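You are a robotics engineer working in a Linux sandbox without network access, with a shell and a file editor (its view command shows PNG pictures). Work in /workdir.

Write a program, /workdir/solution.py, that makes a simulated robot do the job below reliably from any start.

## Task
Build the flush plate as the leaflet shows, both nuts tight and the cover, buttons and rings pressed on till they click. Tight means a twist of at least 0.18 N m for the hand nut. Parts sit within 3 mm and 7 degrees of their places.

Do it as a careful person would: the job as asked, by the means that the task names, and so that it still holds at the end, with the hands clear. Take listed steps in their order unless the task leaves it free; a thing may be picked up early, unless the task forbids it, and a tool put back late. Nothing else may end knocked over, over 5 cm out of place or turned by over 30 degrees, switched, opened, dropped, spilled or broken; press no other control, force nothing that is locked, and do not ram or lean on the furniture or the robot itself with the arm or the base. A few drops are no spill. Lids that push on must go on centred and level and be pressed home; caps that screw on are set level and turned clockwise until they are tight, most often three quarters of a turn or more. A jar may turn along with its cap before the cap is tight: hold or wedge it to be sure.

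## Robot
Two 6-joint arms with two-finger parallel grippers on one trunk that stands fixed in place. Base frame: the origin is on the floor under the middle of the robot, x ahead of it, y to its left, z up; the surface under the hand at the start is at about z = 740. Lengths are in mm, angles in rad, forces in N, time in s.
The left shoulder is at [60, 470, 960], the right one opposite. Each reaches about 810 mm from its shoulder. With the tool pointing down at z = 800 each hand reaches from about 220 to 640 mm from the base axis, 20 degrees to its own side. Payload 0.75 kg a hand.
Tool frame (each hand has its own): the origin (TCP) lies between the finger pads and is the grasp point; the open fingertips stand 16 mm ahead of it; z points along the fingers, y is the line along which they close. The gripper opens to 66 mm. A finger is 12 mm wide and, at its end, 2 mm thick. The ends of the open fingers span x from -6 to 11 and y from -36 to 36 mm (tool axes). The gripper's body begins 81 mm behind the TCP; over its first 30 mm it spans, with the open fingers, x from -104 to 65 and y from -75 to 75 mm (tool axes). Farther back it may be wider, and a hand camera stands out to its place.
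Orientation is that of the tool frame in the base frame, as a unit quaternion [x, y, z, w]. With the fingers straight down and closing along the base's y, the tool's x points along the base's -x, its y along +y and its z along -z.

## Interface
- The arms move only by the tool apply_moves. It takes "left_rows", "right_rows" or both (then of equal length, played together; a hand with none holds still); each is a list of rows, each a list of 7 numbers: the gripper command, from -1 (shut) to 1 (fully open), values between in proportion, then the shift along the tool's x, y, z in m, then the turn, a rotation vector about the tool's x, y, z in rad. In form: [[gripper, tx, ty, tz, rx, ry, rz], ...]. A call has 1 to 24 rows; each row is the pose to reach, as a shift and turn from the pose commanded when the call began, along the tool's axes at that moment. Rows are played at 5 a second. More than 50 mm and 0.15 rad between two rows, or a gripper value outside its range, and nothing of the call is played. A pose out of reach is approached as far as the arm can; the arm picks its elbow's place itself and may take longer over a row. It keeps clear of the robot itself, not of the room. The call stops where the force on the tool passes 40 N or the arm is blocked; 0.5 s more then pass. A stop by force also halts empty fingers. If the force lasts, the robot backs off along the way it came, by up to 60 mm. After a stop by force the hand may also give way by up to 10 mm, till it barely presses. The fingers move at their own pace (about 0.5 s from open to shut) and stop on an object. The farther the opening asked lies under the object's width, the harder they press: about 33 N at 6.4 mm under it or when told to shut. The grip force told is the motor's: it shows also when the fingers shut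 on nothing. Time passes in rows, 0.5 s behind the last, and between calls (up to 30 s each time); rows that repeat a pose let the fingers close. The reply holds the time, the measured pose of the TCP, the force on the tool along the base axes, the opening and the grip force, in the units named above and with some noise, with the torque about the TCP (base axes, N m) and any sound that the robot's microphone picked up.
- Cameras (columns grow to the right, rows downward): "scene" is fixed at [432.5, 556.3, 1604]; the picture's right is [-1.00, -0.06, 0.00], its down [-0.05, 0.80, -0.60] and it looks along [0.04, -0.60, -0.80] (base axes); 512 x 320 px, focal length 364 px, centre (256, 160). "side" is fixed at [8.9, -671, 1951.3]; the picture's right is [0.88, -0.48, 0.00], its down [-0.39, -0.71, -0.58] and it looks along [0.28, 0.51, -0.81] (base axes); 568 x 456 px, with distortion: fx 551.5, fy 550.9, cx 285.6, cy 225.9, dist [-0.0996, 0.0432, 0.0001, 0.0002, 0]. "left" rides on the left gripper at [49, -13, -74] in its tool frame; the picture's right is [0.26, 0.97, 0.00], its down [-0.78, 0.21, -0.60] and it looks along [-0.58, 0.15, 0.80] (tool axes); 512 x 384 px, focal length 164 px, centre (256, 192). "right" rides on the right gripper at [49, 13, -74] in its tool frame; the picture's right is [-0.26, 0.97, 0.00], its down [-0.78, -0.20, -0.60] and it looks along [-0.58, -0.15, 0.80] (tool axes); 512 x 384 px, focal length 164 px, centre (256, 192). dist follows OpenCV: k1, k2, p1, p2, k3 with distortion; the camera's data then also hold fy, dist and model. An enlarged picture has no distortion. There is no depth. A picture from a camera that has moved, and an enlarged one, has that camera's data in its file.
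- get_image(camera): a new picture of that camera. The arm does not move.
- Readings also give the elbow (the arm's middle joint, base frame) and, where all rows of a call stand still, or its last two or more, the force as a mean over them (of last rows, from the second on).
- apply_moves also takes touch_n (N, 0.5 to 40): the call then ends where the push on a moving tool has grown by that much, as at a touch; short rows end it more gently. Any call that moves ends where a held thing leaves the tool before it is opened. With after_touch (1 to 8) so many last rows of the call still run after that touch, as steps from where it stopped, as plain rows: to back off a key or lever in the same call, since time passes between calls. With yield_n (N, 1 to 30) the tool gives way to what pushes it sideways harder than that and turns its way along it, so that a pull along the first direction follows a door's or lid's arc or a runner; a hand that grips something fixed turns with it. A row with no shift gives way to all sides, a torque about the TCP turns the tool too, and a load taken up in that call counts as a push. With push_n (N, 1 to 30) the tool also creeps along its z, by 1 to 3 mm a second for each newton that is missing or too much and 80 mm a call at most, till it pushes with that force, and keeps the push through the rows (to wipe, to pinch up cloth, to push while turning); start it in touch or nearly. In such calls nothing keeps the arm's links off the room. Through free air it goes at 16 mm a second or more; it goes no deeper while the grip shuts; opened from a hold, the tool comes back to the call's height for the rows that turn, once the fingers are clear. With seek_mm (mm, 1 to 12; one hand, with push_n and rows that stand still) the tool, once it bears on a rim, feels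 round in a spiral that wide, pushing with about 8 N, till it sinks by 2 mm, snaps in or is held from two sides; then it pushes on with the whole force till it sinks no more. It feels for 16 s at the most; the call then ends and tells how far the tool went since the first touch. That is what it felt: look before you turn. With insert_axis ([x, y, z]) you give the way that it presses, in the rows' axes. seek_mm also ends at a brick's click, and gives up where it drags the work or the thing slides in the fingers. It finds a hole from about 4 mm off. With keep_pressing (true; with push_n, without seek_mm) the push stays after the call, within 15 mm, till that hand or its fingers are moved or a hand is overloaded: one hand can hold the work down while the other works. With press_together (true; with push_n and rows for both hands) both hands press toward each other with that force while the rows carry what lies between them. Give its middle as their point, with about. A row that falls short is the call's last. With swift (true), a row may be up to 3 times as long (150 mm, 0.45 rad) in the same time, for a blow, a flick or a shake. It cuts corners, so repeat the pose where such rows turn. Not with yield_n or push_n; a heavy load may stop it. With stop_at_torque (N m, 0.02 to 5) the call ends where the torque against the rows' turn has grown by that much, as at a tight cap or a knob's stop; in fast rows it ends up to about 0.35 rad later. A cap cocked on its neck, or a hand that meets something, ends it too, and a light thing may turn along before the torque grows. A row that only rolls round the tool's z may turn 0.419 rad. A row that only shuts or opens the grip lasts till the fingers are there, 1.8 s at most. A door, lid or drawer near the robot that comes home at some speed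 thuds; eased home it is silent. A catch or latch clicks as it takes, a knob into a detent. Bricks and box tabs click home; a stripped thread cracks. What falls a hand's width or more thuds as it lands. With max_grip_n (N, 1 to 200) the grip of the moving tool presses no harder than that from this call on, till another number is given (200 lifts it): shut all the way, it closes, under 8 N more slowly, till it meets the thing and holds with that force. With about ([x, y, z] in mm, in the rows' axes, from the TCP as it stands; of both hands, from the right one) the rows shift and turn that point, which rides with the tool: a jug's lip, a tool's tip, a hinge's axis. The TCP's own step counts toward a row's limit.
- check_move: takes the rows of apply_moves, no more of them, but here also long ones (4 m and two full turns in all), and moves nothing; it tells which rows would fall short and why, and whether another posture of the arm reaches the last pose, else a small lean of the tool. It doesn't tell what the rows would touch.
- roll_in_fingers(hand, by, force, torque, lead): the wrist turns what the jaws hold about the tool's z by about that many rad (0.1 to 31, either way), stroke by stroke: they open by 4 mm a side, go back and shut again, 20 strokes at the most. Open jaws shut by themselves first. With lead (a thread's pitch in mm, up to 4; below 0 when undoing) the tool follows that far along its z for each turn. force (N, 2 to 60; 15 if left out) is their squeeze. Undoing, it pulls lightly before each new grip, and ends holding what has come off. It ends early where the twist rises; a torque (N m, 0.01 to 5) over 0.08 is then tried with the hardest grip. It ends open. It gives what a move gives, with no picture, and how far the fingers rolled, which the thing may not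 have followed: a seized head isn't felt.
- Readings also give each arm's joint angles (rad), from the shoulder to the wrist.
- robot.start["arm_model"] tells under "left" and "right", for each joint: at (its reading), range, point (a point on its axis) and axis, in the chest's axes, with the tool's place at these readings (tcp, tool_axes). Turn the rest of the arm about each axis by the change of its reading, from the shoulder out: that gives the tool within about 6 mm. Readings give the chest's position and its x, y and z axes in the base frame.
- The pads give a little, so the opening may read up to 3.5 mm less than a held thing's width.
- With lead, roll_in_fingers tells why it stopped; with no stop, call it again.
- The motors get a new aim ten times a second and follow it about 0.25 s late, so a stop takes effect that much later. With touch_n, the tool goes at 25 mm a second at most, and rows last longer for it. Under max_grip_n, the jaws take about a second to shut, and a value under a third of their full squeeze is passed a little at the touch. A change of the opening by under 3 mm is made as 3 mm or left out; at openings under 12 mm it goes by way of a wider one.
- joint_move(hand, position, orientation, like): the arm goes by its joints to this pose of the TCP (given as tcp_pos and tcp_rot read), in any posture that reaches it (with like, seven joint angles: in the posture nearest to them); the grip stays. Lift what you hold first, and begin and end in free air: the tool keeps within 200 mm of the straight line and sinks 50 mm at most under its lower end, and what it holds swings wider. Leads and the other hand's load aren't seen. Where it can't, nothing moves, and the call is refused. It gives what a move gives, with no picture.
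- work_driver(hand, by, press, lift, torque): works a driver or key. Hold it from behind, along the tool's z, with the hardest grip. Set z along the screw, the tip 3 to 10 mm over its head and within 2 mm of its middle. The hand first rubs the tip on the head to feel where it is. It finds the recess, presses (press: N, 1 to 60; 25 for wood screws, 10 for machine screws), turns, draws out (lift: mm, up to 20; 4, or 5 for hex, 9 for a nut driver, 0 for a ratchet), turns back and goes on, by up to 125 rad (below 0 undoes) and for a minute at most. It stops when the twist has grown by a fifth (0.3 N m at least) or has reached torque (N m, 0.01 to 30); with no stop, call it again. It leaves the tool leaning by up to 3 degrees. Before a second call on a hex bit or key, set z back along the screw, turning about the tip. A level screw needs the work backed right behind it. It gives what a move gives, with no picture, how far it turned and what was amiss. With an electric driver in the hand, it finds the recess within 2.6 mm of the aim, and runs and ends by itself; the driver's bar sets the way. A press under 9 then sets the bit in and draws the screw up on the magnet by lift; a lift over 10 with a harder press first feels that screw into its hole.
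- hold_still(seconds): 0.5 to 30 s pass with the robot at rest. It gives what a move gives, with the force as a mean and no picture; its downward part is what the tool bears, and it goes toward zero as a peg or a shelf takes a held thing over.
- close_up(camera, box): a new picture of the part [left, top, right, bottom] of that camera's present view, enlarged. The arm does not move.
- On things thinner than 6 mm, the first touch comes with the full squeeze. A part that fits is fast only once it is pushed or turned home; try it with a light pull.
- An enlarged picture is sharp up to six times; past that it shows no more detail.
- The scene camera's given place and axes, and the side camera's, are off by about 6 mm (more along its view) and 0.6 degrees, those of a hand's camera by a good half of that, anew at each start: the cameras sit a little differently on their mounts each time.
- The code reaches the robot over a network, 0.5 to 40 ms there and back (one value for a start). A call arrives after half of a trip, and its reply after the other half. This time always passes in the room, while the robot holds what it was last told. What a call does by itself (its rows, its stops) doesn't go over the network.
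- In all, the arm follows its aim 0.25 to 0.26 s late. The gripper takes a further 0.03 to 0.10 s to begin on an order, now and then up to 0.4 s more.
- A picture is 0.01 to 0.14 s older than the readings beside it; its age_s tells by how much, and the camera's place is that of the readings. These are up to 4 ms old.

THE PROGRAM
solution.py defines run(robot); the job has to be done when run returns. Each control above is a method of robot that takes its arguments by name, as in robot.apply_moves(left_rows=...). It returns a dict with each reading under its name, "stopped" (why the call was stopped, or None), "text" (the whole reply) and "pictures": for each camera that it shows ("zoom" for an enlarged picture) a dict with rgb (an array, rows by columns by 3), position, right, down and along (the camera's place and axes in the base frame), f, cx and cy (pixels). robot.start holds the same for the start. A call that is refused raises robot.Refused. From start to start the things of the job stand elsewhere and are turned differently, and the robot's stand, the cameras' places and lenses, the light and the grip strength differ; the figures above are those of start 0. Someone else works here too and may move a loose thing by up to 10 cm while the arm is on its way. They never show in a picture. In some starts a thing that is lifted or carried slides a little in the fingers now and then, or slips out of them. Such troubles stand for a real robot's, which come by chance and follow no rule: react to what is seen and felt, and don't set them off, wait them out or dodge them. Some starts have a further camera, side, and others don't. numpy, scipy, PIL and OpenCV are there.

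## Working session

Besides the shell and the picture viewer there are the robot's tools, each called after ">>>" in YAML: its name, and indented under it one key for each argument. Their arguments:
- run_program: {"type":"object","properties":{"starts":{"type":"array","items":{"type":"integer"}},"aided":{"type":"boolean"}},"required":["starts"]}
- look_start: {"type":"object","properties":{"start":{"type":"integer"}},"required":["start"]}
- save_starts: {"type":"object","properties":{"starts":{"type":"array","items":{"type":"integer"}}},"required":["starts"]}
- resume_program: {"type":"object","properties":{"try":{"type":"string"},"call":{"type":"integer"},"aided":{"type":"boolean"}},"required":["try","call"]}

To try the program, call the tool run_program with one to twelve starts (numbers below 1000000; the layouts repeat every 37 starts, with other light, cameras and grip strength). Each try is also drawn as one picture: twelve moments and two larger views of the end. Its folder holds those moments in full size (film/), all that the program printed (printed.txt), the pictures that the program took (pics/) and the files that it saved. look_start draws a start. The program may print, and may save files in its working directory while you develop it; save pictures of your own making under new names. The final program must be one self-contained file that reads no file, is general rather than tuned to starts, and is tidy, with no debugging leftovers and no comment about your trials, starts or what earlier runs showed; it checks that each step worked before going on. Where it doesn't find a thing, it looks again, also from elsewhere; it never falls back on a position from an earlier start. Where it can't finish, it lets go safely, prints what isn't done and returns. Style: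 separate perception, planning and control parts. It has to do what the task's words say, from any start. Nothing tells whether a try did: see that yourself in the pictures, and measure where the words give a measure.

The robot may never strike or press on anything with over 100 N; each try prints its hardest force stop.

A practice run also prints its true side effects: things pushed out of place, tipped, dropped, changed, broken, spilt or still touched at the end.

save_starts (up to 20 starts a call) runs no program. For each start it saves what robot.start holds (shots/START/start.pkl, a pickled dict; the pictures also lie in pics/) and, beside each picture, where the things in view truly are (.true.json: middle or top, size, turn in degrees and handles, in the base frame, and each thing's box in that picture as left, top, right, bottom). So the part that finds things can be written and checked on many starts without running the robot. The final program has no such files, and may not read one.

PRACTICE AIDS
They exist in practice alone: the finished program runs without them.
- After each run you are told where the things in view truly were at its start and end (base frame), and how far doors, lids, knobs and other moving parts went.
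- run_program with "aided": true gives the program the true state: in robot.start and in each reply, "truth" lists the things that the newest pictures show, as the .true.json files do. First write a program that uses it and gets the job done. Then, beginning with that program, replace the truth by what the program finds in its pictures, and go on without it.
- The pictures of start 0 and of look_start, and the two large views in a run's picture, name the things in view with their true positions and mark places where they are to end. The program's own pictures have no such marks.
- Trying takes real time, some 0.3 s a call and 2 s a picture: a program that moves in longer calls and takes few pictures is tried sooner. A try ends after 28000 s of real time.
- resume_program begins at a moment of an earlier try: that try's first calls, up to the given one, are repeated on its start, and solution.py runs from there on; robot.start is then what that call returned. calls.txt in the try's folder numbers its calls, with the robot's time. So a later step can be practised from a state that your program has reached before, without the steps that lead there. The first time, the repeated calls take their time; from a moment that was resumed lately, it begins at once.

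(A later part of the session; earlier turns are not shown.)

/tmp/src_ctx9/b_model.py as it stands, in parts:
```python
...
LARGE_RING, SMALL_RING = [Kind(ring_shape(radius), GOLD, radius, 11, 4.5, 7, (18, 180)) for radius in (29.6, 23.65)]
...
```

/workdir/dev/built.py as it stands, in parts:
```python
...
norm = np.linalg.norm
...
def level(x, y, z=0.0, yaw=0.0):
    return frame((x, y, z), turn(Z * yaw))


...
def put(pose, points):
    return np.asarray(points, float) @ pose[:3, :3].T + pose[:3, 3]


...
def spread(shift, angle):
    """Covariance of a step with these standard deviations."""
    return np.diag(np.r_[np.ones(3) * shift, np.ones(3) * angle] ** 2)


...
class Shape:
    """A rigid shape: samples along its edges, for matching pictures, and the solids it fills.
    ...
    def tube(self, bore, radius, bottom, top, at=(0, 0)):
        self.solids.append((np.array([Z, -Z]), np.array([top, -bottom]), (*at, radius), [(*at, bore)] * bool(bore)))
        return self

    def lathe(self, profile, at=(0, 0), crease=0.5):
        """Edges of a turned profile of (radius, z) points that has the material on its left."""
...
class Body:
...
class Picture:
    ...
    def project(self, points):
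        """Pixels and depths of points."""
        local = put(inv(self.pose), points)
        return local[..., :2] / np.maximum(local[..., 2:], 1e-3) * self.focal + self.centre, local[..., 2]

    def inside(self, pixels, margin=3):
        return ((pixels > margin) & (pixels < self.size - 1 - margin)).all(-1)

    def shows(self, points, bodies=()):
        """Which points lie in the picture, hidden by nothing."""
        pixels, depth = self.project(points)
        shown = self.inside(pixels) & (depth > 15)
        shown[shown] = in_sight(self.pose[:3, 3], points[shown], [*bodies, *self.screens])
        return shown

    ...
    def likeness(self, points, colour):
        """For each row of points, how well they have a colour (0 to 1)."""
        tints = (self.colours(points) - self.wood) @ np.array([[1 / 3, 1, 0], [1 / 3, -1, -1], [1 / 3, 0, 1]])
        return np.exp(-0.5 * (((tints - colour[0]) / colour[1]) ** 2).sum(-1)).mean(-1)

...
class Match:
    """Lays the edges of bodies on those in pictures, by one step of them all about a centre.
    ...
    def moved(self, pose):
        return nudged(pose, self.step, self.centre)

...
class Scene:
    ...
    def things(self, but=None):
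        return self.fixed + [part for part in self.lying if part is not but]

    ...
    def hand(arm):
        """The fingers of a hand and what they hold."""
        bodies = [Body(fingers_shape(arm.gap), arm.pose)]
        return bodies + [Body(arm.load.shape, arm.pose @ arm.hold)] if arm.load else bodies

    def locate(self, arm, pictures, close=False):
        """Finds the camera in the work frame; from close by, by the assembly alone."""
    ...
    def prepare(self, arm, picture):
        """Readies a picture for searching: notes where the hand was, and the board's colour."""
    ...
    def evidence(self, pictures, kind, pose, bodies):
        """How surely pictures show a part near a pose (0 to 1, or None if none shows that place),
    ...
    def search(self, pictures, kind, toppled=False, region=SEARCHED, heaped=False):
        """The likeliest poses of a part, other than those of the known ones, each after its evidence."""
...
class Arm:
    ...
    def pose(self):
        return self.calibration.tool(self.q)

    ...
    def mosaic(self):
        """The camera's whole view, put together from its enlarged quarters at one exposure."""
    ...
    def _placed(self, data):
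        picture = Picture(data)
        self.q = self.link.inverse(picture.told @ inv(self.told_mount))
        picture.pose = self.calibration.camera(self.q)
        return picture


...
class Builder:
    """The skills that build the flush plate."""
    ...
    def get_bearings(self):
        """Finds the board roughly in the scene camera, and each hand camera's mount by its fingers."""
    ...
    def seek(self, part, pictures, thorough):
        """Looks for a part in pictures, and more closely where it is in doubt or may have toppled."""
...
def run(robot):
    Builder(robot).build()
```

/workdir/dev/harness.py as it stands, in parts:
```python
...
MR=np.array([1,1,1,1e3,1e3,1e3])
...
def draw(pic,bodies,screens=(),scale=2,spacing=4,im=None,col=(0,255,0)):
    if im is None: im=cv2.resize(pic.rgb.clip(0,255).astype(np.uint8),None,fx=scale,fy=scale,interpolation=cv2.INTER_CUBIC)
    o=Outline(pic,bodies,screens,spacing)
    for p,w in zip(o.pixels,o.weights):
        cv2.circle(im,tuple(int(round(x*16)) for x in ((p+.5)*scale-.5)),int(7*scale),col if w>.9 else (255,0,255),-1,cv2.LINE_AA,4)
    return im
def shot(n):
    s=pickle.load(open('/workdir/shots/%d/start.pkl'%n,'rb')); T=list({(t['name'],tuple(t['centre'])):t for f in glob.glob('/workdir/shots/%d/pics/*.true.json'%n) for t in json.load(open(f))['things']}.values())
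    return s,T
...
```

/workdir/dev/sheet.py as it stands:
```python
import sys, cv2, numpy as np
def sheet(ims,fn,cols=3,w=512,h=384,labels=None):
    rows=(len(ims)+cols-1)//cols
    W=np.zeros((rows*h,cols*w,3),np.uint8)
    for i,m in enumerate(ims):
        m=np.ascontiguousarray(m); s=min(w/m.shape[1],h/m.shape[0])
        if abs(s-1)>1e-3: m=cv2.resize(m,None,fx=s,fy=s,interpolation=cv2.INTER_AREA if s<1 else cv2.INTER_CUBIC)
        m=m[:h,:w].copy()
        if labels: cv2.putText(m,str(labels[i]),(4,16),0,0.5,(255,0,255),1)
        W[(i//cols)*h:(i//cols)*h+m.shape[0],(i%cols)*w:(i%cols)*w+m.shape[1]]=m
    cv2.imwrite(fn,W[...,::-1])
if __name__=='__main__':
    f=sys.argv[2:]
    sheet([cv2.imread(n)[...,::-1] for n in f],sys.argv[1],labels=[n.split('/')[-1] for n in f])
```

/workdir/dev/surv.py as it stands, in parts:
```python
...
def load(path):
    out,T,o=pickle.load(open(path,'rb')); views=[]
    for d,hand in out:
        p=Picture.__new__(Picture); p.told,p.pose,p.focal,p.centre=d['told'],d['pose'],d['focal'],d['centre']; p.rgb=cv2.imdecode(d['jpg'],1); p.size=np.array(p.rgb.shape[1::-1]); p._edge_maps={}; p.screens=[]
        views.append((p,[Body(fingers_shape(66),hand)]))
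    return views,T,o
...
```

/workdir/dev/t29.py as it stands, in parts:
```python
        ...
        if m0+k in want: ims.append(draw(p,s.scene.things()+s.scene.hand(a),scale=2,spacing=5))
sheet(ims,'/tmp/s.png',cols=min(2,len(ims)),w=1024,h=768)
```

```bash
cd /workdir; cat runs/056_start35/pics/004_zoom.json; echo; sed -n 6,236p src/d_see.py
```

```text
{"position": [316.3, 43.0, 1036.1], "right": [0.6771, 0.7358, 0.0047], "down": [0.5907, -0.5473, 0.5928], "along": [0.4388, -0.3986, -0.8053], "f": 328.6, "cx": 512.0, "cy": 384.0, "age_s": 0.015}

class Picture:
    """A picture with its pinhole camera. `told` is the camera's pose as the robot gives it,
    `screens` are bodies that hide things in this picture alone, and `wood` is the board's colour."""

    def __init__(self, data):
        left, _, right = np.linalg.svd(np.transpose([data['right'], data['down'], data['along']]))
        self.told = frame(data['position'], left @ right)
        self.pose = self.told
        self.rgb = np.clip(data['rgb'], 0, 255).astype(np.uint8)
        self.focal, self.centre = data['f'], np.array([data['cx'], data['cy']]) - 0.5
        self.size = np.array(self.rgb.shape[1::-1])
        self.screens, self.wood, self._edge_maps = [], None, {}

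    def project(self, points):
        """Pixels and depths of points."""
        local = put(inv(self.pose), points)
        return local[..., :2] / np.maximum(local[..., 2:], 1e-3) * self.focal + self.centre, local[..., 2]

    def inside(self, pixels, margin=3):
        return ((pixels > margin) & (pixels < self.size - 1 - margin)).all(-1)

    def shows(self, points, bodies=()):
        """Which points lie in the picture, hidden by nothing."""
        pixels, depth = self.project(points)
        shown = self.inside(pixels) & (depth > 15)
        shown[shown] = in_sight(self.pose[:3, 3], points[shown], [*bodies, *self.screens])
        return shown

    def colours(self, points):
        """Logarithms of the colours at a two-dimensional array of points."""
        return np.log(np.concatenate([lookup(self.rgb, some) for some in batches(self.project(points)[0])]) + 8)

    def likeness(self, points, colour):
        """For each row of points, how well they have a colour (0 to 1)."""
        tints = (self.colours(points) - self.wood) @ np.array([[1 / 3, 1, 0], [1 / 3, -1, -1], [1 / 3, 0, 1]])
        return np.exp(-0.5 * (((tints - colour[0]) / colour[1]) ** 2).sum(-1)).mean(-1)

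    def flow(self, points, centre):
        """How the pixels of points move per step of those points about a centre."""
        axes, local = self.pose[:3, :3].T, put(inv(self.pose), points)
        slant, scale = local[:, :2, None] / local[:, 2, None, None], self.focal / local[:, 2, None, None]
        shift = (axes[:2] - slant * axes[2]) * scale
        return np.concatenate([shift, np.cross((points - centre)[:, None], shift)], 2)

    def edges_at(self, pixels, blur):
        """Edge strength, levelled out, as a vector of twice the edge normal's angle."""
        shrink = max(1, int(blur / 1.5))
        if blur not in self._edge_maps:
            scale = max(0.8, blur / 3)
            smooth = cv2.GaussianBlur(np.log(self.rgb + np.float32(24)), (0, 0), scale)
            across, down = cv2.Sobel(smooth, cv2.CV_32F, 1, 0) / 8, cv2.Sobel(smooth, cv2.CV_32F, 0, 1) / 8
            xx, yy, xy = [(a * b) @ np.ones(3, np.float32) for a, b in ((across, across), (down, down), (across, down))]
            levelled = np.dstack([xx - yy, 2 * xy]) / (xx + yy + (0.06 / scale) ** 2)[..., None]
            blurred = cv2.GaussianBlur(levelled, (0, 0), blur * 0.7)[::shrink, ::shrink]
            self._edge_maps[blur] = (blurred * 10000).astype(np.int16)
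        return lookup(self._edge_maps[blur], pixels / shrink) / 10000

    def find_edges(self, pixels, normals, reach):
        """Offset along its normal of the best edge near each pixel, and trust in it (0 to 1)."""
        half = int(np.ceil(2 * (reach + 3)))
        offsets = np.arange(-half, half + 1) * 0.5
        line, along = pixels[:, None] + offsets[:, None] * normals[:, None], normals[:, None, ::-1] * (-1, 1)
        profile = np.mean([lookup(self.rgb, line + k * along, cv2.BORDER_REPLICATE) for k in range(-2, 3)], axis=0)
        brightness = profile.mean((1, 2))[:, None] + 30
        slope = 2 * norm(gaussian_filter1d(profile, 1.4, axis=1, order=1), axis=2) / brightness
        before, here, after = slope[:, :-2], slope[:, 1:-1], slope[:, 2:]
        offsets = offsets[1:-1]
        merit = np.sqrt(here) * np.exp(-0.7 * (offsets / reach) ** 2) * ((here >= before) & (here > after)
                                                                         & (np.abs(offsets) <= reach))
        best = np.arange(len(pixels)), merit.argmax(1)
        before, here, after, found = before[best], here[best], after[best], merit[best] > 0
        fine = 0.25 * (before - after) / np.minimum(before - 2 * here + after, -1e-9)
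        return (offsets[best[1]] + fine) * found, found * here ** 2 / (here ** 2 + 0.04 ** 2)


def batches(rows):
    return np.array_split(rows, len(rows) // 2000 + 1)


def lookup(image, pixels, border=cv2.BORDER_CONSTANT):
    """Interpolated values of an image at a two-dimensional array of pixels."""
    return np.float32(cv2.remap(image, np.asarray(pixels, np.float32), None, cv2.INTER_LINEAR, borderMode=border))


def in_sight(eye, points, bodies, own=None):
    """Which points no body hides. The points may lie on the surface of the body `own`."""
    rays, free = unit(points - eye), np.ones(len(points), bool)
    for body in bodies:
        back = inv(body.pose)
        hit = body.shape.first_hit(put(back, eye), rays @ back[:3, :3].T, 1.2 if body is own else 0)
        free &= hit > norm(points - eye, axis=1) - 1.5
    return free


class Outline:
    """The samples of some bodies' edges that a picture should show, about `spacing` pixels apart."""

    def __init__(self, picture, bodies, screens=(), spacing=4.0):
        eye, parts = picture.pose[:3, 3], []
        for body in bodies:
            local_eye = put(inv(body.pose), eye)
            samples = body.shape.samples(local_eye)
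            a, b = [((local_eye - samples[:, :3]) * samples[:, k:k + 3]).sum(1) > 0 for k in (6, 9)]
            weights = np.where(a & b, samples[:, 13], a | b)
            points = put(body.pose, samples[:, :3])
            pixels, depth = picture.project(points)
            tangent = (picture.project(points + 0.01 * samples[:, 3:6] @ body.pose[:3, :3].T)[0] - pixels) * 100
            length = norm(tangent, axis=1) + 1e-9
            every = 2 ** np.clip(np.round(np.log2(spacing / (length * samples[:, 12]))), 0, 8)
            keep = np.flatnonzero((weights > 0) & (depth > 15) & picture.inside(pixels)
                                  & (samples[:, 14] % every == every // 2) & (length * depth > 0.25 * picture.focal))
            if len(keep):
                keep = keep[in_sight(eye, points[keep], [*bodies, *screens, *picture.screens], body)]
            parts.append((points[keep], pixels[keep], unit(tangent[keep, ::-1] * (1, -1)), weights[keep],
                          picture.focal / depth[keep]))
        self.picture = picture
        self.points, self.pixels, self.normals, self.weights, self.scale = map(np.concatenate, zip(*parts))

    def agreement(self, pixels, blur):
        """For each set of pixels (sets x samples x 2), the sum of the edges that fit the samples."""
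        x, y = self.normals.T
        wanted = (np.c_[x * x - y * y, 2 * x * y] * self.weights[:, None]).astype(np.float32).ravel()
        return np.concatenate([self.picture.edges_at(some, blur).reshape(len(some), -1) @ wanted
                               for some in batches(pixels)])


class Match:
    """Lays the edges of bodies on those in pictures, by one step of them all about a centre.

    `cov` is the covariance of that step beforehand. `riders` move along and `screens` stay; both
    only hide edges. Afterwards `step` is the best step, `information` its inverse covariance as
    the pictures alone give it, and `share` the part of the visible edges that was found."""

    def __init__(self, pictures, bodies, cov, centre, screens=(), riders=(), seed=0):
        self.pictures, self.bodies, self.riders, self.screens = pictures, bodies, riders, list(screens)
        self.rng = np.random.default_rng(seed)
        self.centre, self.cov = np.array(centre, float), cov + np.eye(6) * 1e-12
        self.step, self.information, self.share = np.zeros(6), np.zeros((6, 6)), 0.0
        for shrink in (1.0, 0.35):
            self._search(np.linalg.cholesky(self.cov) * shrink)
        for width in (10, 6, 4, 4):
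            self._refine(width)

    def moved(self, pose):
        return nudged(pose, self.step, self.centre)

    def _outlines(self, spacing):
        bodies, riders = [[Body(b.shape, self.moved(b.pose)) for b in group] for group in (self.bodies, self.riders)]
        outlines = [Outline(picture, bodies, riders + self.screens, spacing) for picture in self.pictures]
        return [(o, o.picture.flow(o.points, self.centre + self.step[:3])) for o in outlines if len(o.points) > 5]

    def _search(self, root):
        """Random search that narrows down while the edge maps sharpen."""
        views = [(o, (flow @ root).astype(np.float32)) for o, flow in self._outlines(7)]
        sways = [np.sqrt((flow ** 2).sum((1, 2)).mean()) for _, flow in views]
        if not views or max(sways) < 2:
            return
        mean, width, best = np.zeros(6), np.eye(6), np.zeros((1, 6))
        for sharpening in (3, 4.5, 6, 9, 13):
            tries = np.vstack([best, mean + self.rng.standard_normal((1000, 6)) @ width.T]).astype(np.float32)
            score = 0
            for (outline, flow), sway in zip(views, sways):
                blur = 1.5 * 2 ** (np.clip(np.round(2 * np.log2(sway / sharpening / 1.5)), 0, 5) / 2)
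                pixels = (tries @ flow.reshape(-1, 6).T).reshape(len(tries), -1, 2) + outline.pixels.astype(np.float32)
                score = score + outline.agreement(pixels, blur)
            best = tries[np.argsort(0.004 * abs(score.max()) * (tries ** 2).sum(1) - score)[:30]]
            mean, width = best[:10].mean(0), np.linalg.cholesky(np.cov(best.T) * 1.2 + 1e-4 * np.eye(6))
        self.step = self.step + root @ best[0]

    def _refine(self, width):
        """Robust least squares on the nearest edges, within `width` times their usual misfit."""
        rows = []
        for outline, flow in self._outlines(4):
            usual = np.hypot(0.35, 0.1 * np.median(outline.scale))
            offsets, trust = outline.picture.find_edges(outline.pixels, outline.normals, width * usual)
            slopes = np.einsum('ni,nij->nj', outline.normals, flow)
            rows.append((slopes / usual, offsets / usual, trust, outline.weights))
        if not rows:
            return
        slopes, offsets, trust, weights = map(np.concatenate, zip(*rows))
        prior, change = np.linalg.inv(self.cov), np.zeros(6)
        for _ in range(6):
            misfit = offsets - slopes @ change
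            # Neighbouring samples err alike, so each counts for a fifth.
            pull = slopes.T * (0.2 * weights * trust / (1 + (3.5 * misfit / width) ** 2) ** 2)
            change = np.linalg.solve(pull @ slopes + prior, pull @ offsets - prior @ self.step)
        self.step, self.information = self.step + change, pull @ slopes
        self.share = ((np.abs(misfit) < 1.7) * trust * weights).sum() / weights.sum()

    @property
    def cov_after(self):
        return np.linalg.inv(self.information + np.linalg.inv(self.cov))


def find_board(picture, bodies):
    """The rough pose of the work frame in the base frame, from a far picture."""
    xs, ys, yaws = np.arange(300, 700, 8.0), np.arange(-260, 260, 8.0), np.radians(np.arange(-12, 13, 3))
    places = np.stack(np.meshgrid(xs, ys, [BOARD_HEIGHT], indexing='ij'), -1).reshape(-1, 1, 3)
    middle, score = places.mean((0, 1)), np.zeros((len(yaws), len(places)))
    for row, yaw in zip(score, yaws):
        outline = Outline(picture, [Body(b.shape, level(*middle, yaw) @ b.pose) for b in bodies], spacing=8)
        if len(outline.points):
            row[:] = outline.agreement(picture.project(outline.points - middle + places)[0], 2.0)
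    k, n = np.unravel_index(score.argmax(), score.shape)
    return level(*places[n, 0], yaws[k])


def scan_for(kind, attitude, places, spacing, pictures, shown):
    """How well pictures show a part in an attitude at each of some places, by its colour and its
    edges. `shown` tells for each picture and place how much that picture counts."""
    core, colours, edges = put(attitude, kind.core), np.zeros(shown.shape), np.zeros(shown.shape)
    for picture, weights, row in zip(pictures, shown, colours):
        some = np.flatnonzero(weights)
        if len(some):
            row[some] = picture.likeness(places[some, None] + core[::3], kind.colour)
    colour = (colours * shown).sum(0) / (shown.sum(0) + 0.1)
    likely = np.flatnonzero(colour > 0.3)
    patches = np.unique(places[likely, :2] // (40 + 0.6 * kind.radius), axis=0, return_inverse=True)[1].ravel()
    for patch in np.unique(patches):
        for picture, weights, row in zip(pictures, shown, edges):
            some = likely[(patches == patch) & (weights[likely] > 0)]
            if len(some):
                middle = places[some].mean(0)
                outline = Outline(picture, [Body(kind.shape, shifted(attitude, middle))], spacing=2 + kind.radius / 5)
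                if len(outline.points) > 8:
                    blur = 1.5 * 2 ** (np.clip(np.round(2 * np.log2(0.5 * spacing * outline.scale[0])), 0, 6) / 2)
                    pixels = picture.project(outline.points - middle + places[some, None])[0]
                    row[some] = outline.agreement(pixels, blur) / outline.weights.sum()
    return (edges * np.sqrt(colours) * shown).sum(0) / (shown.sum(0) + 0.3)
```

```bash
cd /workdir/dev; cat > rp.py <<'E'
"""offline replay of the pictures of a self-contained run"""
from harness import *
import re
def files(run): return {int(os.path.basename(f)[:-5].split('_')[0]):f for f in glob.glob('/workdir/runs/%s/pics/*.json'%run) if 'true' not in f and not os.path.basename(f).startswith('000')}
def data(f): return dict(json.load(open(f)),rgb=cv2.imread(f[:-5]+'.png')[...,::-1])
class Replay:
    Refused=Trouble
    def __init__(s,run):
        s.F=files(run); s.start=shot(int(run.split('start')[1]))[0]; s.n=0
    def nxt(s): s.n=min(k for k in s.F if k>s.n); return data(s.F[s.n])
    def side(s): return re.search('_(left|right|zoom).json',s.F[min(k for k in s.F if k>s.n)]).group(1)
    def get_image(s,camera): return {'pictures':{camera:s.nxt()}}
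    def close_up(s,camera,box): return {'pictures':{'zoom':s.nxt()}}
def survey(s):
    R=s.robot; pics=[]
    for k in range(8):
        a=s.arms[R.side()=='right']; p=a.mosaic(); s.scene.locate(a,[p]); pics.append(s.scene.prepare(a,p))
    return pics
def begin(run):
    s=Builder(Replay(run)); s.get_bearings(); return s,survey(s)
E
cat > t50.py <<'E'
"""plate against board through a run"""
from rp import *
s,pics=begin(sys.argv[1]); R=s.robot; sc=s.scene; lo,hi=int(sys.argv[2]),int(sys.argv[3]); R.n=lo
for n in sorted(R.F):
    if not lo<n<hi or 'zoom' in R.F[n]: continue
    a=s.arms['right' in os.path.basename(R.F[n])]; p=a._placed(data(R.F[n]))
    if norm(p.pose[:2,3])>220: continue
    a.gap=40; hand=sc.hand(a); ms=[max((Match([p],b,spread(4,.015),np.zeros(3),hand+o,seed=k) for k in range(2)),key=lambda m:m.share) for b,o in (([sc.board,sc.leaflet],[sc.plate]),([sc.plate],[]))]
    print(n,a.side[0],'board',ms[0].step*MR,'%.2f'%ms[0].share,'plate-board',(ms[1].step-ms[0].step)*MR,'%.2f'%ms[1].share)
E
PYTHONPATH=$PYTHONPATH:. python t50.py 056_start322 50 620 | cut -c1-150 | awk 'NR%1==0' | sed -E 's/ +/ /g' | cut -d' ' -f1,2,3-30 | sed -E 's/board \[[^]]*\]/b/'
```

```text
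76 l b 0.61 plate-board [-0.08 0.05 -0.01 -0.23 1.39 -0.14] 0.72
80 l b 0.65 plate-board [-0.04 0.05 -0.05 -1.84 0.59 -1.22] 0.74
95 l b 0.69 plate-board [-0.5 0.42 -1.28 4.05 15.95 5.53] 0.67
100 l b 0.52 plate-board [-0.4 0.26 -1.22 6.15 15.16 3.45] 0.72
120 l b 0.67 plate-board [-0.03 1.27 -0.19 -8.68 6.37 -4.93] 0.73
124 l b 0.67 plate-board [-0.05 1.35 -0.11 -8.08 7.54 -5.63] 0.75
137 l b 0.65 plate-board [ 1.4 2.98 -2.68 2.45 -3.24 -8.5 ] 0.71
141 l b 0.69 plate-board [-0.2 1.38 -0.32 -8.67 4.79 -6.21] 0.72
145 l b 0.71 plate-board [-0.52 0.2 0.49 2.15 13.82 3.13] 0.76
161 l b 0.75 plate-board [-0.43 0.13 0.06 1.06 5.85 1.6 ] 0.73
171 l b 0.72 plate-board [-0.59 0.15 -0.12 0.97 3.89 2.07] 0.77
181 l b 0.68 plate-board [-0.62 0.28 -0.17 0.34 3.65 1.11] 0.77
190 l b 0.69 plate-board [-0.13 0.13 0.19 0.84 8.12 2.82] 0.73
200 l b 0.70 plate-board [-0.62 0.34 0.16 0.56 5.97 1.2 ] 0.71
209 l b 0.71 plate-board [-0.62 0.54 0.26 0.21 7.2 0.02] 0.73
219 l b 0.72 plate-board [-0.72 0.39 0.25 0.51 6.14 0.86] 0.71
228 l b 0.71 plate-board [-0.8 0.56 0.37 0.13 7.51 -0.01] 0.72
237 l b 0.71 plate-board [-0.73 0.49 0.27 -0.04 6.8 0.16] 0.69
244 l b 0.72 plate-board [-0.41 0.32 0.21 0.54 7.65 1.39] 0.72
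248 l b 0.74 plate-board [-0.06 -0.08 0.33 0.49 8.91 -3.14] 0.73
266 l b 0.67 plate-board [ 0.1 0.18 -0.3 -5.15 0.32 -6.72] 0.69
270 l b 0.68 plate-board [ 0.14 0.23 -0.46 -4.81 -0.35 -7.27] 0.66
281 l b 0.69 plate-board [-0.51 0.3 0.09 -3.7 3.83 -3.45] 0.65
285 l b 0.68 plate-board [-0.05 0.45 -0.43 -6.06 -1.33 -5.12] 0.71
288 l b 0.71 plate-board [-0.15 0.37 -0.22 0.1 -0.43 -2.01] 0.73
300 l b 0.68 plate-board [-0.47 0.48 -0.16 -1.41 -0.15 -0.68] 0.70
307 l b 0.70 plate-board [-0.63 0.6 0.05 -2.88 -0.24 -2.7 ] 0.70
313 l b 0.71 plate-board [-0.6 0.26 0.12 -2.93 -1.2 -1.99] 0.69
320 l b 0.73 plate-board [-0.6 0.59 -0.02 -2.21 0.22 -1.7 ] 0.68
327 l b 0.70 plate-board [-0.65 0.55 0.04 -3.18 -0.2 -2.18] 0.68
333 l b 0.72 plate-board [-0.61 0.56 0.01 -2.41 0.24 -1.67] 0.69
340 l b 0.72 plate-board [-0.63 0.31 0.09 -2.26 -0.07 -1.13] 0.69
347 l b 0.74 plate-board [-0.68 0.69 0.1 -2.59 0.75 -1.94] 0.70
353 l b 0.73 plate-board [-0.59 0.13 -0.01 -2.28 -0.48 -0.74] 0.69
360 l b 0.71 plate-board [-0.72 0.65 0.14 -2.83 0.31 -2.2 ] 0.69
364 l b 0.69 plate-board [-0.46 0.47 0.02 -2.65 -0.65 0.07] 0.73
368 l b 0.71 plate-board [-0.29 0.26 0.03 -2.27 0.05 2.32] 0.73
373 l b 0.67 plate-board [-0.7 -0.11 0.43 2.1 5.29 7. ] 0.75
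383 l b 0.60 plate-board [-0.63 -0.13 0.97 -5.35 2.85 4.75] 0.65
386 l b 0.50 plate-board [-0.16 -0.02 -0.18 -1.17 2.25 5.03] 0.66
391 l b 0.55 plate-board [-0.95 -0.35 2.73 -1.08 14.56 9.75] 0.60
399 l b 0.55 plate-board [-0.08 0.4 0.2 1.12 1.28 4.31] 0.67
403 l b 0.57 plate-board [-0.05 0.08 -0.08 -1.84 2.67 3.53] 0.66
420 l b 0.53 plate-board [-0.26 0.57 -0.07 -0.38 7.1 4.44] 0.62
424 l b 0.52 plate-board [-0.38 0.74 -0.06 5.73 10.5 8.16] 0.59
433 l b 0.53 plate-board [-0.92 -1.4 1.97 -1.13 22.64 4.75] 0.63
437 l b 0.50 plate-board [-0.68 0.45 -0.09 11.64 12.57 5.3 ] 0.64
440 l b 0.75 plate-board [ 4.83 1.61 -3.42 13.62 -15.59 16.4 ] 0.52
450 l b 0.67 plate-board [ 2.84 1.36 -1.34 -2.96 -7.12 16.11] 0.45
453 l b 0.62 plate-board [-0.04 0.36 -0.11 -2.66 -1.89 2.08] 0.63
457 l b 0.54 plate-board [-0.15 0.43 -0.61 -7.5 -3.83 2.39] 0.65
472 l b 0.56 plate-board [-0.22 0.08 0.02 -0.93 -3.81 6.43] 0.66
476 l b 0.56 plate-board [-0.14 0.04 -0.19 -1.28 2.34 1.88] 0.65
491 l b 0.50 plate-board [-0.5 0.24 -0.16 10.93 13.42 3.01] 0.60
495 l b 0.56 plate-board [-0.26 0.57 0.14 9.28 14.85 1.32] 0.61
511 l b 0.52 plate-board [-0.29 0.93 0.18 6.48 15.44 0.59] 0.63
514 l b 0.54 plate-board [-0.26 0.83 0.14 7.59 16.25 -0.07] 0.64
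525 l b 0.40 plate-board [ -8.55 8.96 -1.88 -12.82 -13.72 -22.76] 0.59
529 l b 0.54 plate-board [-0.3 0.49 -0.01 11.5 18.35 1.2 ] 0.65
532 l b 0.63 plate-board [-1.6 -0.14 -1.58 4.62 5.99 8.16] 0.61
535 l b 0.70 plate-board [-0.25 0.12 -4.03 10.59 -3.17 3.94] 0.53
538 l b 0.63 plate-board [ 0.04 0.57 0.16 4.95 -3.92 4.63] 0.69
582 r b 0.34 plate-board [ 8.15 4.32 10.24 -17.9 41.71 37.31] 0.13
587 l b 0.35 plate-board [-9.47 1.67 5.66 8.24 -9.37 -0.2 ] 0.19
598 l b 0.44 plate-board [ -7.49 3.24 -7.99 8.79 15.57 -16.42] 0.21
601 l b 0.51 plate-board [ 3.48 -5.32 -4.4 5.39 23.32 4.82] 0.32
610 l b 0.56 plate-board [ 1.05 -5.11 -5.37 -10.49 28.52 -0.28] 0.38
613 l b 0.35 plate-board [ -2.03 -2.16 5.94 1.28 -12.38 19.17] 0.25
618 l b 0.33 plate-board [-2.48 -3.9 11.06 5.06 16.37 41.47] 0.30
```

```bash
cd /workdir/dev; cat > t51.py <<'E'
from rp import *
import job
s,pics=begin('056_start35'); sc=s.scene
for part in sorted(sc.parts,key=lambda p:-p.kind.radius): s.seek(part,pics,False)
print([(p.name,None if p.pose is None else p.pose[:3,3].round()) for p in sc.parts])
pose=level(-65,193); ims=[]
for p in pics:
    px,d=p.project(put(pose,[[0,0,5]])); 
    if p.inside(px,40)[0]:
        im=draw(p,[Body(LARGE_RING.shape,pose)],scale=3,spacing=12); x,y=(px[0]*3).astype(int); im=np.pad(im,((200,200),(200,200),(0,0)))[y:y+400,x:x+400]; ims.append(im)
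        print(sc.evidence([p],LARGE_RING,pose,sc.things(sc.parts[10]))[0],p.likeness(put(pose,LARGE_RING.core)[None],LARGE_RING.colour),p.wood)
cv2.imwrite('/tmp/s.png',np.hstack(ims[:4])[...,::-1])
E
PYTHONPATH=$PYTHONPATH:. python t51.py
```

```text
      locate left [  7.01   1.69  -1.36  11.85  13.48 -29.74] share 0.78 n 0 tries 3
      locate left [ 0.85  0.08  0.63  3.02 -2.24  1.81] share 0.75 n 0 tries 1
      locate right [  6.37  -1.16  -2.75 -24.47  -9.34  11.34] share 0.77 n 0 tries 3
      locate right [ 0.45  0.87  0.11  1.01 -0.09  0.15] share 0.72 n 0 tries 1
    search COVER  6.6s 0.86 [  24 -234    0] t0 | 0.64 [  24 -234    0] t0
    search BRACE  1.6s 0.86 [136 241  10] t0 | 0.37 [143 242   6] t6
    search LARGE_RING  2.4s 0.36 [-136 -307    0] t0 | 0.36 [-65 193   0] t0
    search SMALL_RING  2.4s 0.60 [-137 -308    0] t0 | 0.31 [-67 199   0] t0
    search LARGE_BUTTON  1.8s 0.77 [-134   39    1] t0
    search SMALL_BUTTON  2.2s 0.75 [-142 -212    1] t0 | 0.28 [ 15 241   0] t0 | 0.20 [-102  115   -1] t0
    search NUT  2.1s 0.77 [-105  115    0] t0 | 0.75 [ 16 238   1] t0
    search NUT  2.0s 0.75 [ 16 238   1] t0
    search SPRING  1.9s 0.70 [ 53 313   0] t0 | 0.69 [-37 119   0] t0
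    search SPRING  1.9s 0.69 [-37 119   0] t0
    search RED_ROD  1.5s 0.83 [ -94 -104    0] t0
    search BLUE_ROD  1.5s 0.81 [-106  284    0] t0
[('cross brace', array([136., 241.,  10.])), ('far hand nut', array([-105.,  115.,    0.])), ('near hand nut', array([ 16., 238.,   1.])), ('red push rod', array([ -94., -104.,   -0.])), ('blue push rod', array([-106.,  284.,   -0.])), ('spring on the red rod', array([ 53., 313.,   0.])), ('spring on the blue rod', array([-37., 119.,   0.])), ('cover plate', array([  24., -234.,    0.])), ('large flush button', array([-134.,   39.,    1.])), ('small flush button', array([-142., -212.,    1.])), ('large trim ring', None), ('small trim ring', array([-137., -308.,   -0.]))]
0.6495236060151128 [0.84] [5.26 5.1  4.8 ]
0.6361847073506602 [0.44] [5.26 5.1  4.81]
0.6751937588182882 [0.75] [5.25 5.08 4.77]
None [0.06] [5.15 4.93 4.63]
None [0.08] [5.14 4.91 4.61]
```

View /tmp/s.png

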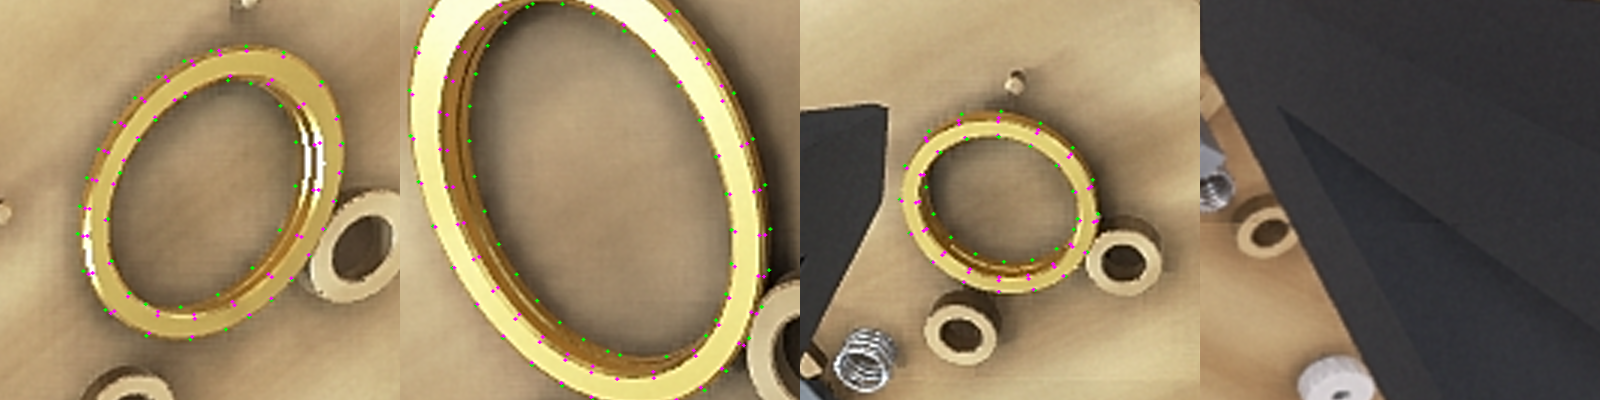

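```bash
cd /workdir/dev; cat > t52.py <<'E'
from rp import *
for run in ('056_start35','056_start34'):
  s,pics=begin(run); sc=s.scene
  for x,y,r0 in ((-35,155,12),(-35,217,12),(-35,277,6),(-97,277,6),(-97,217,3),(-97,155,3),(-100,-151,5.5),(-100,-224,5.5)):
    near=sorted((p for p in pics if p.shows(np.array([[x,y,9.]]),sc.things())[0]),key=lambda p:norm(p.pose[:3,3]-(x,y,0)))[:4]; best=[]
    for r in np.arange(max(1.5,r0-2.5),r0+1.1,.5):
      for h in (6,8,10,12):
        sh=Shape().lathe([(0,0),(r,0),(r,h),(0,h)]).tube(0,r,0,h); b=Body(sh,level(x,y)); m=Match(near,[b],spread((2,2,.01),0),(x,y,0),sc.things()); best.append((m.share,r,h,m.moved(b.pose)[:2,3]))
    best.sort(key=lambda b:-b[0]); print((x,y,r0),' | '.join('%.2f r%.1f h%d %s'%b for b in best[:3]))
E
PYTHONPATH=$PYTHONPATH:. python t52.py
```

```text
(-35, 155, 12) 0.74 r11.5 h10 [-31.91 155.16] | 0.64 r12.0 h10 [-32.25 154.99] | 0.60 r12.0 h8 [-31.32 155.45]
(-35, 217, 12) 0.68 r12.0 h10 [-32.15 217.19] | 0.60 r11.5 h10 [-31.97 217.53] | 0.57 r11.5 h12 [-32.46 217.69]
(-35, 277, 6) 0.72 r4.5 h8 [-32.09 278.28] | 0.65 r5.0 h6 [-31.78 277.89] | 0.61 r5.5 h6 [-32.04 278.44]
(-97, 277, 6) 0.57 r4.5 h8 [-95.02 278.12] | 0.53 r6.0 h6 [-99.73 279.72] | 0.48 r6.0 h12 [-101.   280.4]
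(-97, 217, 3) 0.73 r1.5 h8 [-94.91 216.99] | 0.66 r1.5 h10 [-95.38 216.3 ] | 0.50 r2.0 h12 [-96.28 215.47]
(-97, 155, 3) 0.57 r1.5 h6 [-94.38 155.05] | 0.55 r1.5 h10 [-95.65 155.56] | 0.45 r2.5 h6 [-95.44 154.69]
(-100, -151, 5.5) 0.48 r5.0 h6 [-100.23 -149.85] | 0.44 r5.0 h8 [-100.45 -150.62] | 0.44 r4.0 h10 [-100.31 -150.62]
(-100, -224, 5.5) 0.60 r4.5 h8 [-100.05 -223.31] | 0.60 r5.0 h6 [ -99.73 -223.  ] | 0.48 r5.0 h10 [-100.35 -224.06]
(-35, 155, 12) 0.64 r12.0 h10 [-32.13 154.96] | 0.59 r11.5 h10 [-31.96 155.41] | 0.51 r12.0 h8 [-31.42 155.35]
(-35, 217, 12) 0.59 r12.0 h10 [-32.04 217.04] | 0.57 r11.5 h10 [-31.89 217.52] | 0.47 r12.0 h8 [-31.41 217.76]
(-35, 277, 6) 0.61 r4.5 h8 [-31.92 278.49] | 0.61 r5.0 h6 [-31.8  277.96] | 0.61 r5.0 h8 [-32.2  277.92]
(-97, 277, 6) 0.59 r4.5 h6 [-94.73 279.25] | 0.57 r4.5 h8 [-95.13 278.08] | 0.52 r5.5 h6 [-94.32 278.18]
(-97, 217, 3) 0.62 r2.0 h6 [-95.52 217.73] | 0.52 r2.0 h8 [-95.78 216.92] | 0.45 r1.5 h6 [-96.06 218.02]
(-97, 155, 3) 0.62 r1.5 h8 [-96.88 154.35] | 0.57 r2.0 h8 [-94.54 154.93] | 0.49 r2.0 h10 [-94.54 154.68]
(-100, -151, 5.5) 0.06 r5.0 h6 [-100.26 -151.22] | 0.05 r4.0 h6 [ -99.85 -150.48] | 0.05 r3.5 h8 [-100.21 -150.88]
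(-100, -224, 5.5) 0.49 r5.0 h10 [-100.18 -222.87] | 0.49 r4.5 h6 [ -99.94 -221.03] | 0.46 r4.5 h12 [-100.7  -222.68]
```

```bash
cd /workdir; sed -n 560,660p runs/056_start322/calls.txt | awk '{printf "%s:%s ",$1,substr($4,1,1)}'; echo; ls runs/056_start322/pics | grep png | awk -F_ '$1>=555 && $1<=665' | tr '\n' ' '; cd dev; cat > t53.py <<'E'
import sys,cv2,glob,numpy as np
ims=[]
for n in sys.argv[2:]:
    f=glob.glob('/workdir/runs/%s/pics/%03d_*.png'%(sys.argv[1],int(n)))[0]; im=cv2.resize(cv2.imread(f),(512,384),interpolation=cv2.INTER_AREA); cv2.putText(im,n,(5,20),0,.7,(0,0,255),2); ims.append(im)
while len(ims)%3: ims.append(0*ims[0])
cv2.imwrite('/tmp/s.png',np.vstack([np.hstack(ims[k:k+3]) for k in range(0,len(ims),3)]))
E
```

```text
560:a 561:a 562:g 563:c 564:a 565:g 566:c 567:a 568:a 569:a 570:g 571:c 572:c 573:a 574:a 575:a 576:a 577:a 578:a 579:a 580:a 581:a 582:g 583:c 584:a 585:a 586:g 587:c 588:a 589:g 590:c 591:a 592:a 593:a 594:a 595:a 596:a 597:g 598:c 599:a 600:a 601:a 602:a 603:g 604:c 605:a 606:a 607:a 608:a 609:a 610:a 611:g 612:c 613:a 614:a 615:g 616:c 617:a 618:a 619:g 620:c 621:c 622:a 623:a 624:a 625:a 626:a 627:g 628:c 629:a 630:a 631:g 632:c 633:a 634:a 635:a 636:a 637:g 638:c 639:a 640:a 641:a 642:a 643:a 644:g 645:c 646:a 647:g 648:c 649:a 650:a 651:a 652:a 653:a 654:a 655:g 656:c 657:a 658:g 659:c 660:a 
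555_zoom.png 557_zoom.png 559_left.png 560_zoom.png 563_zoom.png 564_left.png 565_zoom.png 576_zoom.png 577_left.png 578_zoom.png 582_right.png 583_zoom.png 587_left.png 588_zoom.png 598_left.png 599_zoom.png 601_left.png 602_zoom.png 610_left.png 611_zoom.png 613_left.png 614_zoom.png 618_left.png 619_zoom.png 620_zoom.png 631_left.png 632_zoom.png 635_left.png 636_zoom.png 638_left.png 639_zoom.png 646_left.png 647_zoom.png 652_right.png 653_zoom.png 660_right.png 661_zoom.png 665_right.png 
```

```bash
cd /workdir; ls; wc -l src/*; cat dev/t53.py; cat dev/t51.py; grep -n "fixtures_shape" -A22 src/b_model.py | head -60
```

```text
dev
pics
runs
shots
solution.py
src
start0
   108 src/a_math.py
   431 src/b_model.py
    72 src/c_kin.py
   321 src/d_see.py
   197 src/d_tell.py
   282 src/e_plan.py
   211 src/f_arm.py
   501 src/h_job.py
  2123 total
import sys,cv2,glob,numpy as np
ims=[]
for n in sys.argv[2:]:
    f=glob.glob('/workdir/runs/%s/pics/%03d_*.png'%(sys.argv[1],int(n)))[0]; im=cv2.resize(cv2.imread(f),(512,384),interpolation=cv2.INTER_AREA); cv2.putText(im,n,(5,20),0,.7,(0,0,255),2); ims.append(im)
while len(ims)%3: ims.append(0*ims[0])
cv2.imwrite('/tmp/s.png',np.vstack([np.hstack(ims[k:k+3]) for k in range(0,len(ims),3)]))
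from rp import *
import job
s,pics=begin('056_start35'); sc=s.scene
for part in sorted(sc.parts,key=lambda p:-p.kind.radius): s.seek(part,pics,False)
print([(p.name,None if p.pose is None else p.pose[:3,3].round()) for p in sc.parts])
pose=level(-65,193); ims=[]
for p in pics:
    px,d=p.project(put(pose,[[0,0,5]])); 
    if p.inside(px,40)[0]:
        im=draw(p,[Body(LARGE_RING.shape,pose)],scale=3,spacing=12); x,y=(px[0]*3).astype(int); im=np.pad(im,((200,200),(200,200),(0,0)))[y:y+400,x:x+400]; ims.append(im)
        print(sc.evidence([p],LARGE_RING,pose,sc.things(sc.parts[10]))[0],p.likeness(put(pose,LARGE_RING.core)[None],LARGE_RING.colour),p.wood)
cv2.imwrite('/tmp/s.png',np.hstack(ims[:4])[...,::-1])
184:def fixtures_shape():
185-    """The other wooden rails, rings and pegs on the board."""
186-    shape = Shape()
187-    for a in (-1, 1):
188-        shape.box((117, 240 + a * 17, 0), (153, 240 + a * 27, 10))
189-    for x, y, radius in ((-35, 155, 12), (-35, 217, 12), (-35, 277, 6), (-97, 277, 6), (-97, 217, 3), (-97, 155, 3),
190-                         (-100, -151, 5.5), (-100, -224, 5.5)):
191-        shape.tube(0, radius, 0, 10, (x, y))
192-    return shape
193-
194-
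195-def room_shape():
196-    """The counter, the wall and the row of toiletries beside the board."""
197-    shape = Shape().box((-175, -1200, -100), (230, 1200, COUNTER)).box((220, -1200, -100), (400, 1200, 900))
198-    return shape.box((-116, -420, COUNTER), (30, -372, 14)).box((55, -420, COUNTER), (112, -372, 65))
199-
200-
201-def brace_shape():
202-    half = [(54, -13), (54, 13), (16, 13), (16, 64), (-16, 64), (-16, 13)]
203-    shape = Shape().prism(half + [(-x, -y) for x, y in half], 0, 10, crease=0.5)
204-    wide, narrow = [(0, a * PITCH, 10.5) for a in (-1, 1)], [(a * PITCH, 0, 3.5) for a in (-1, 1)]
205-    for x, y, radius in wide + narrow:
206-        shape.lathe([(radius + 2, 10), (radius, 10), (radius, 0), (radius + 2, 0)], (x, y), 0.7)
```

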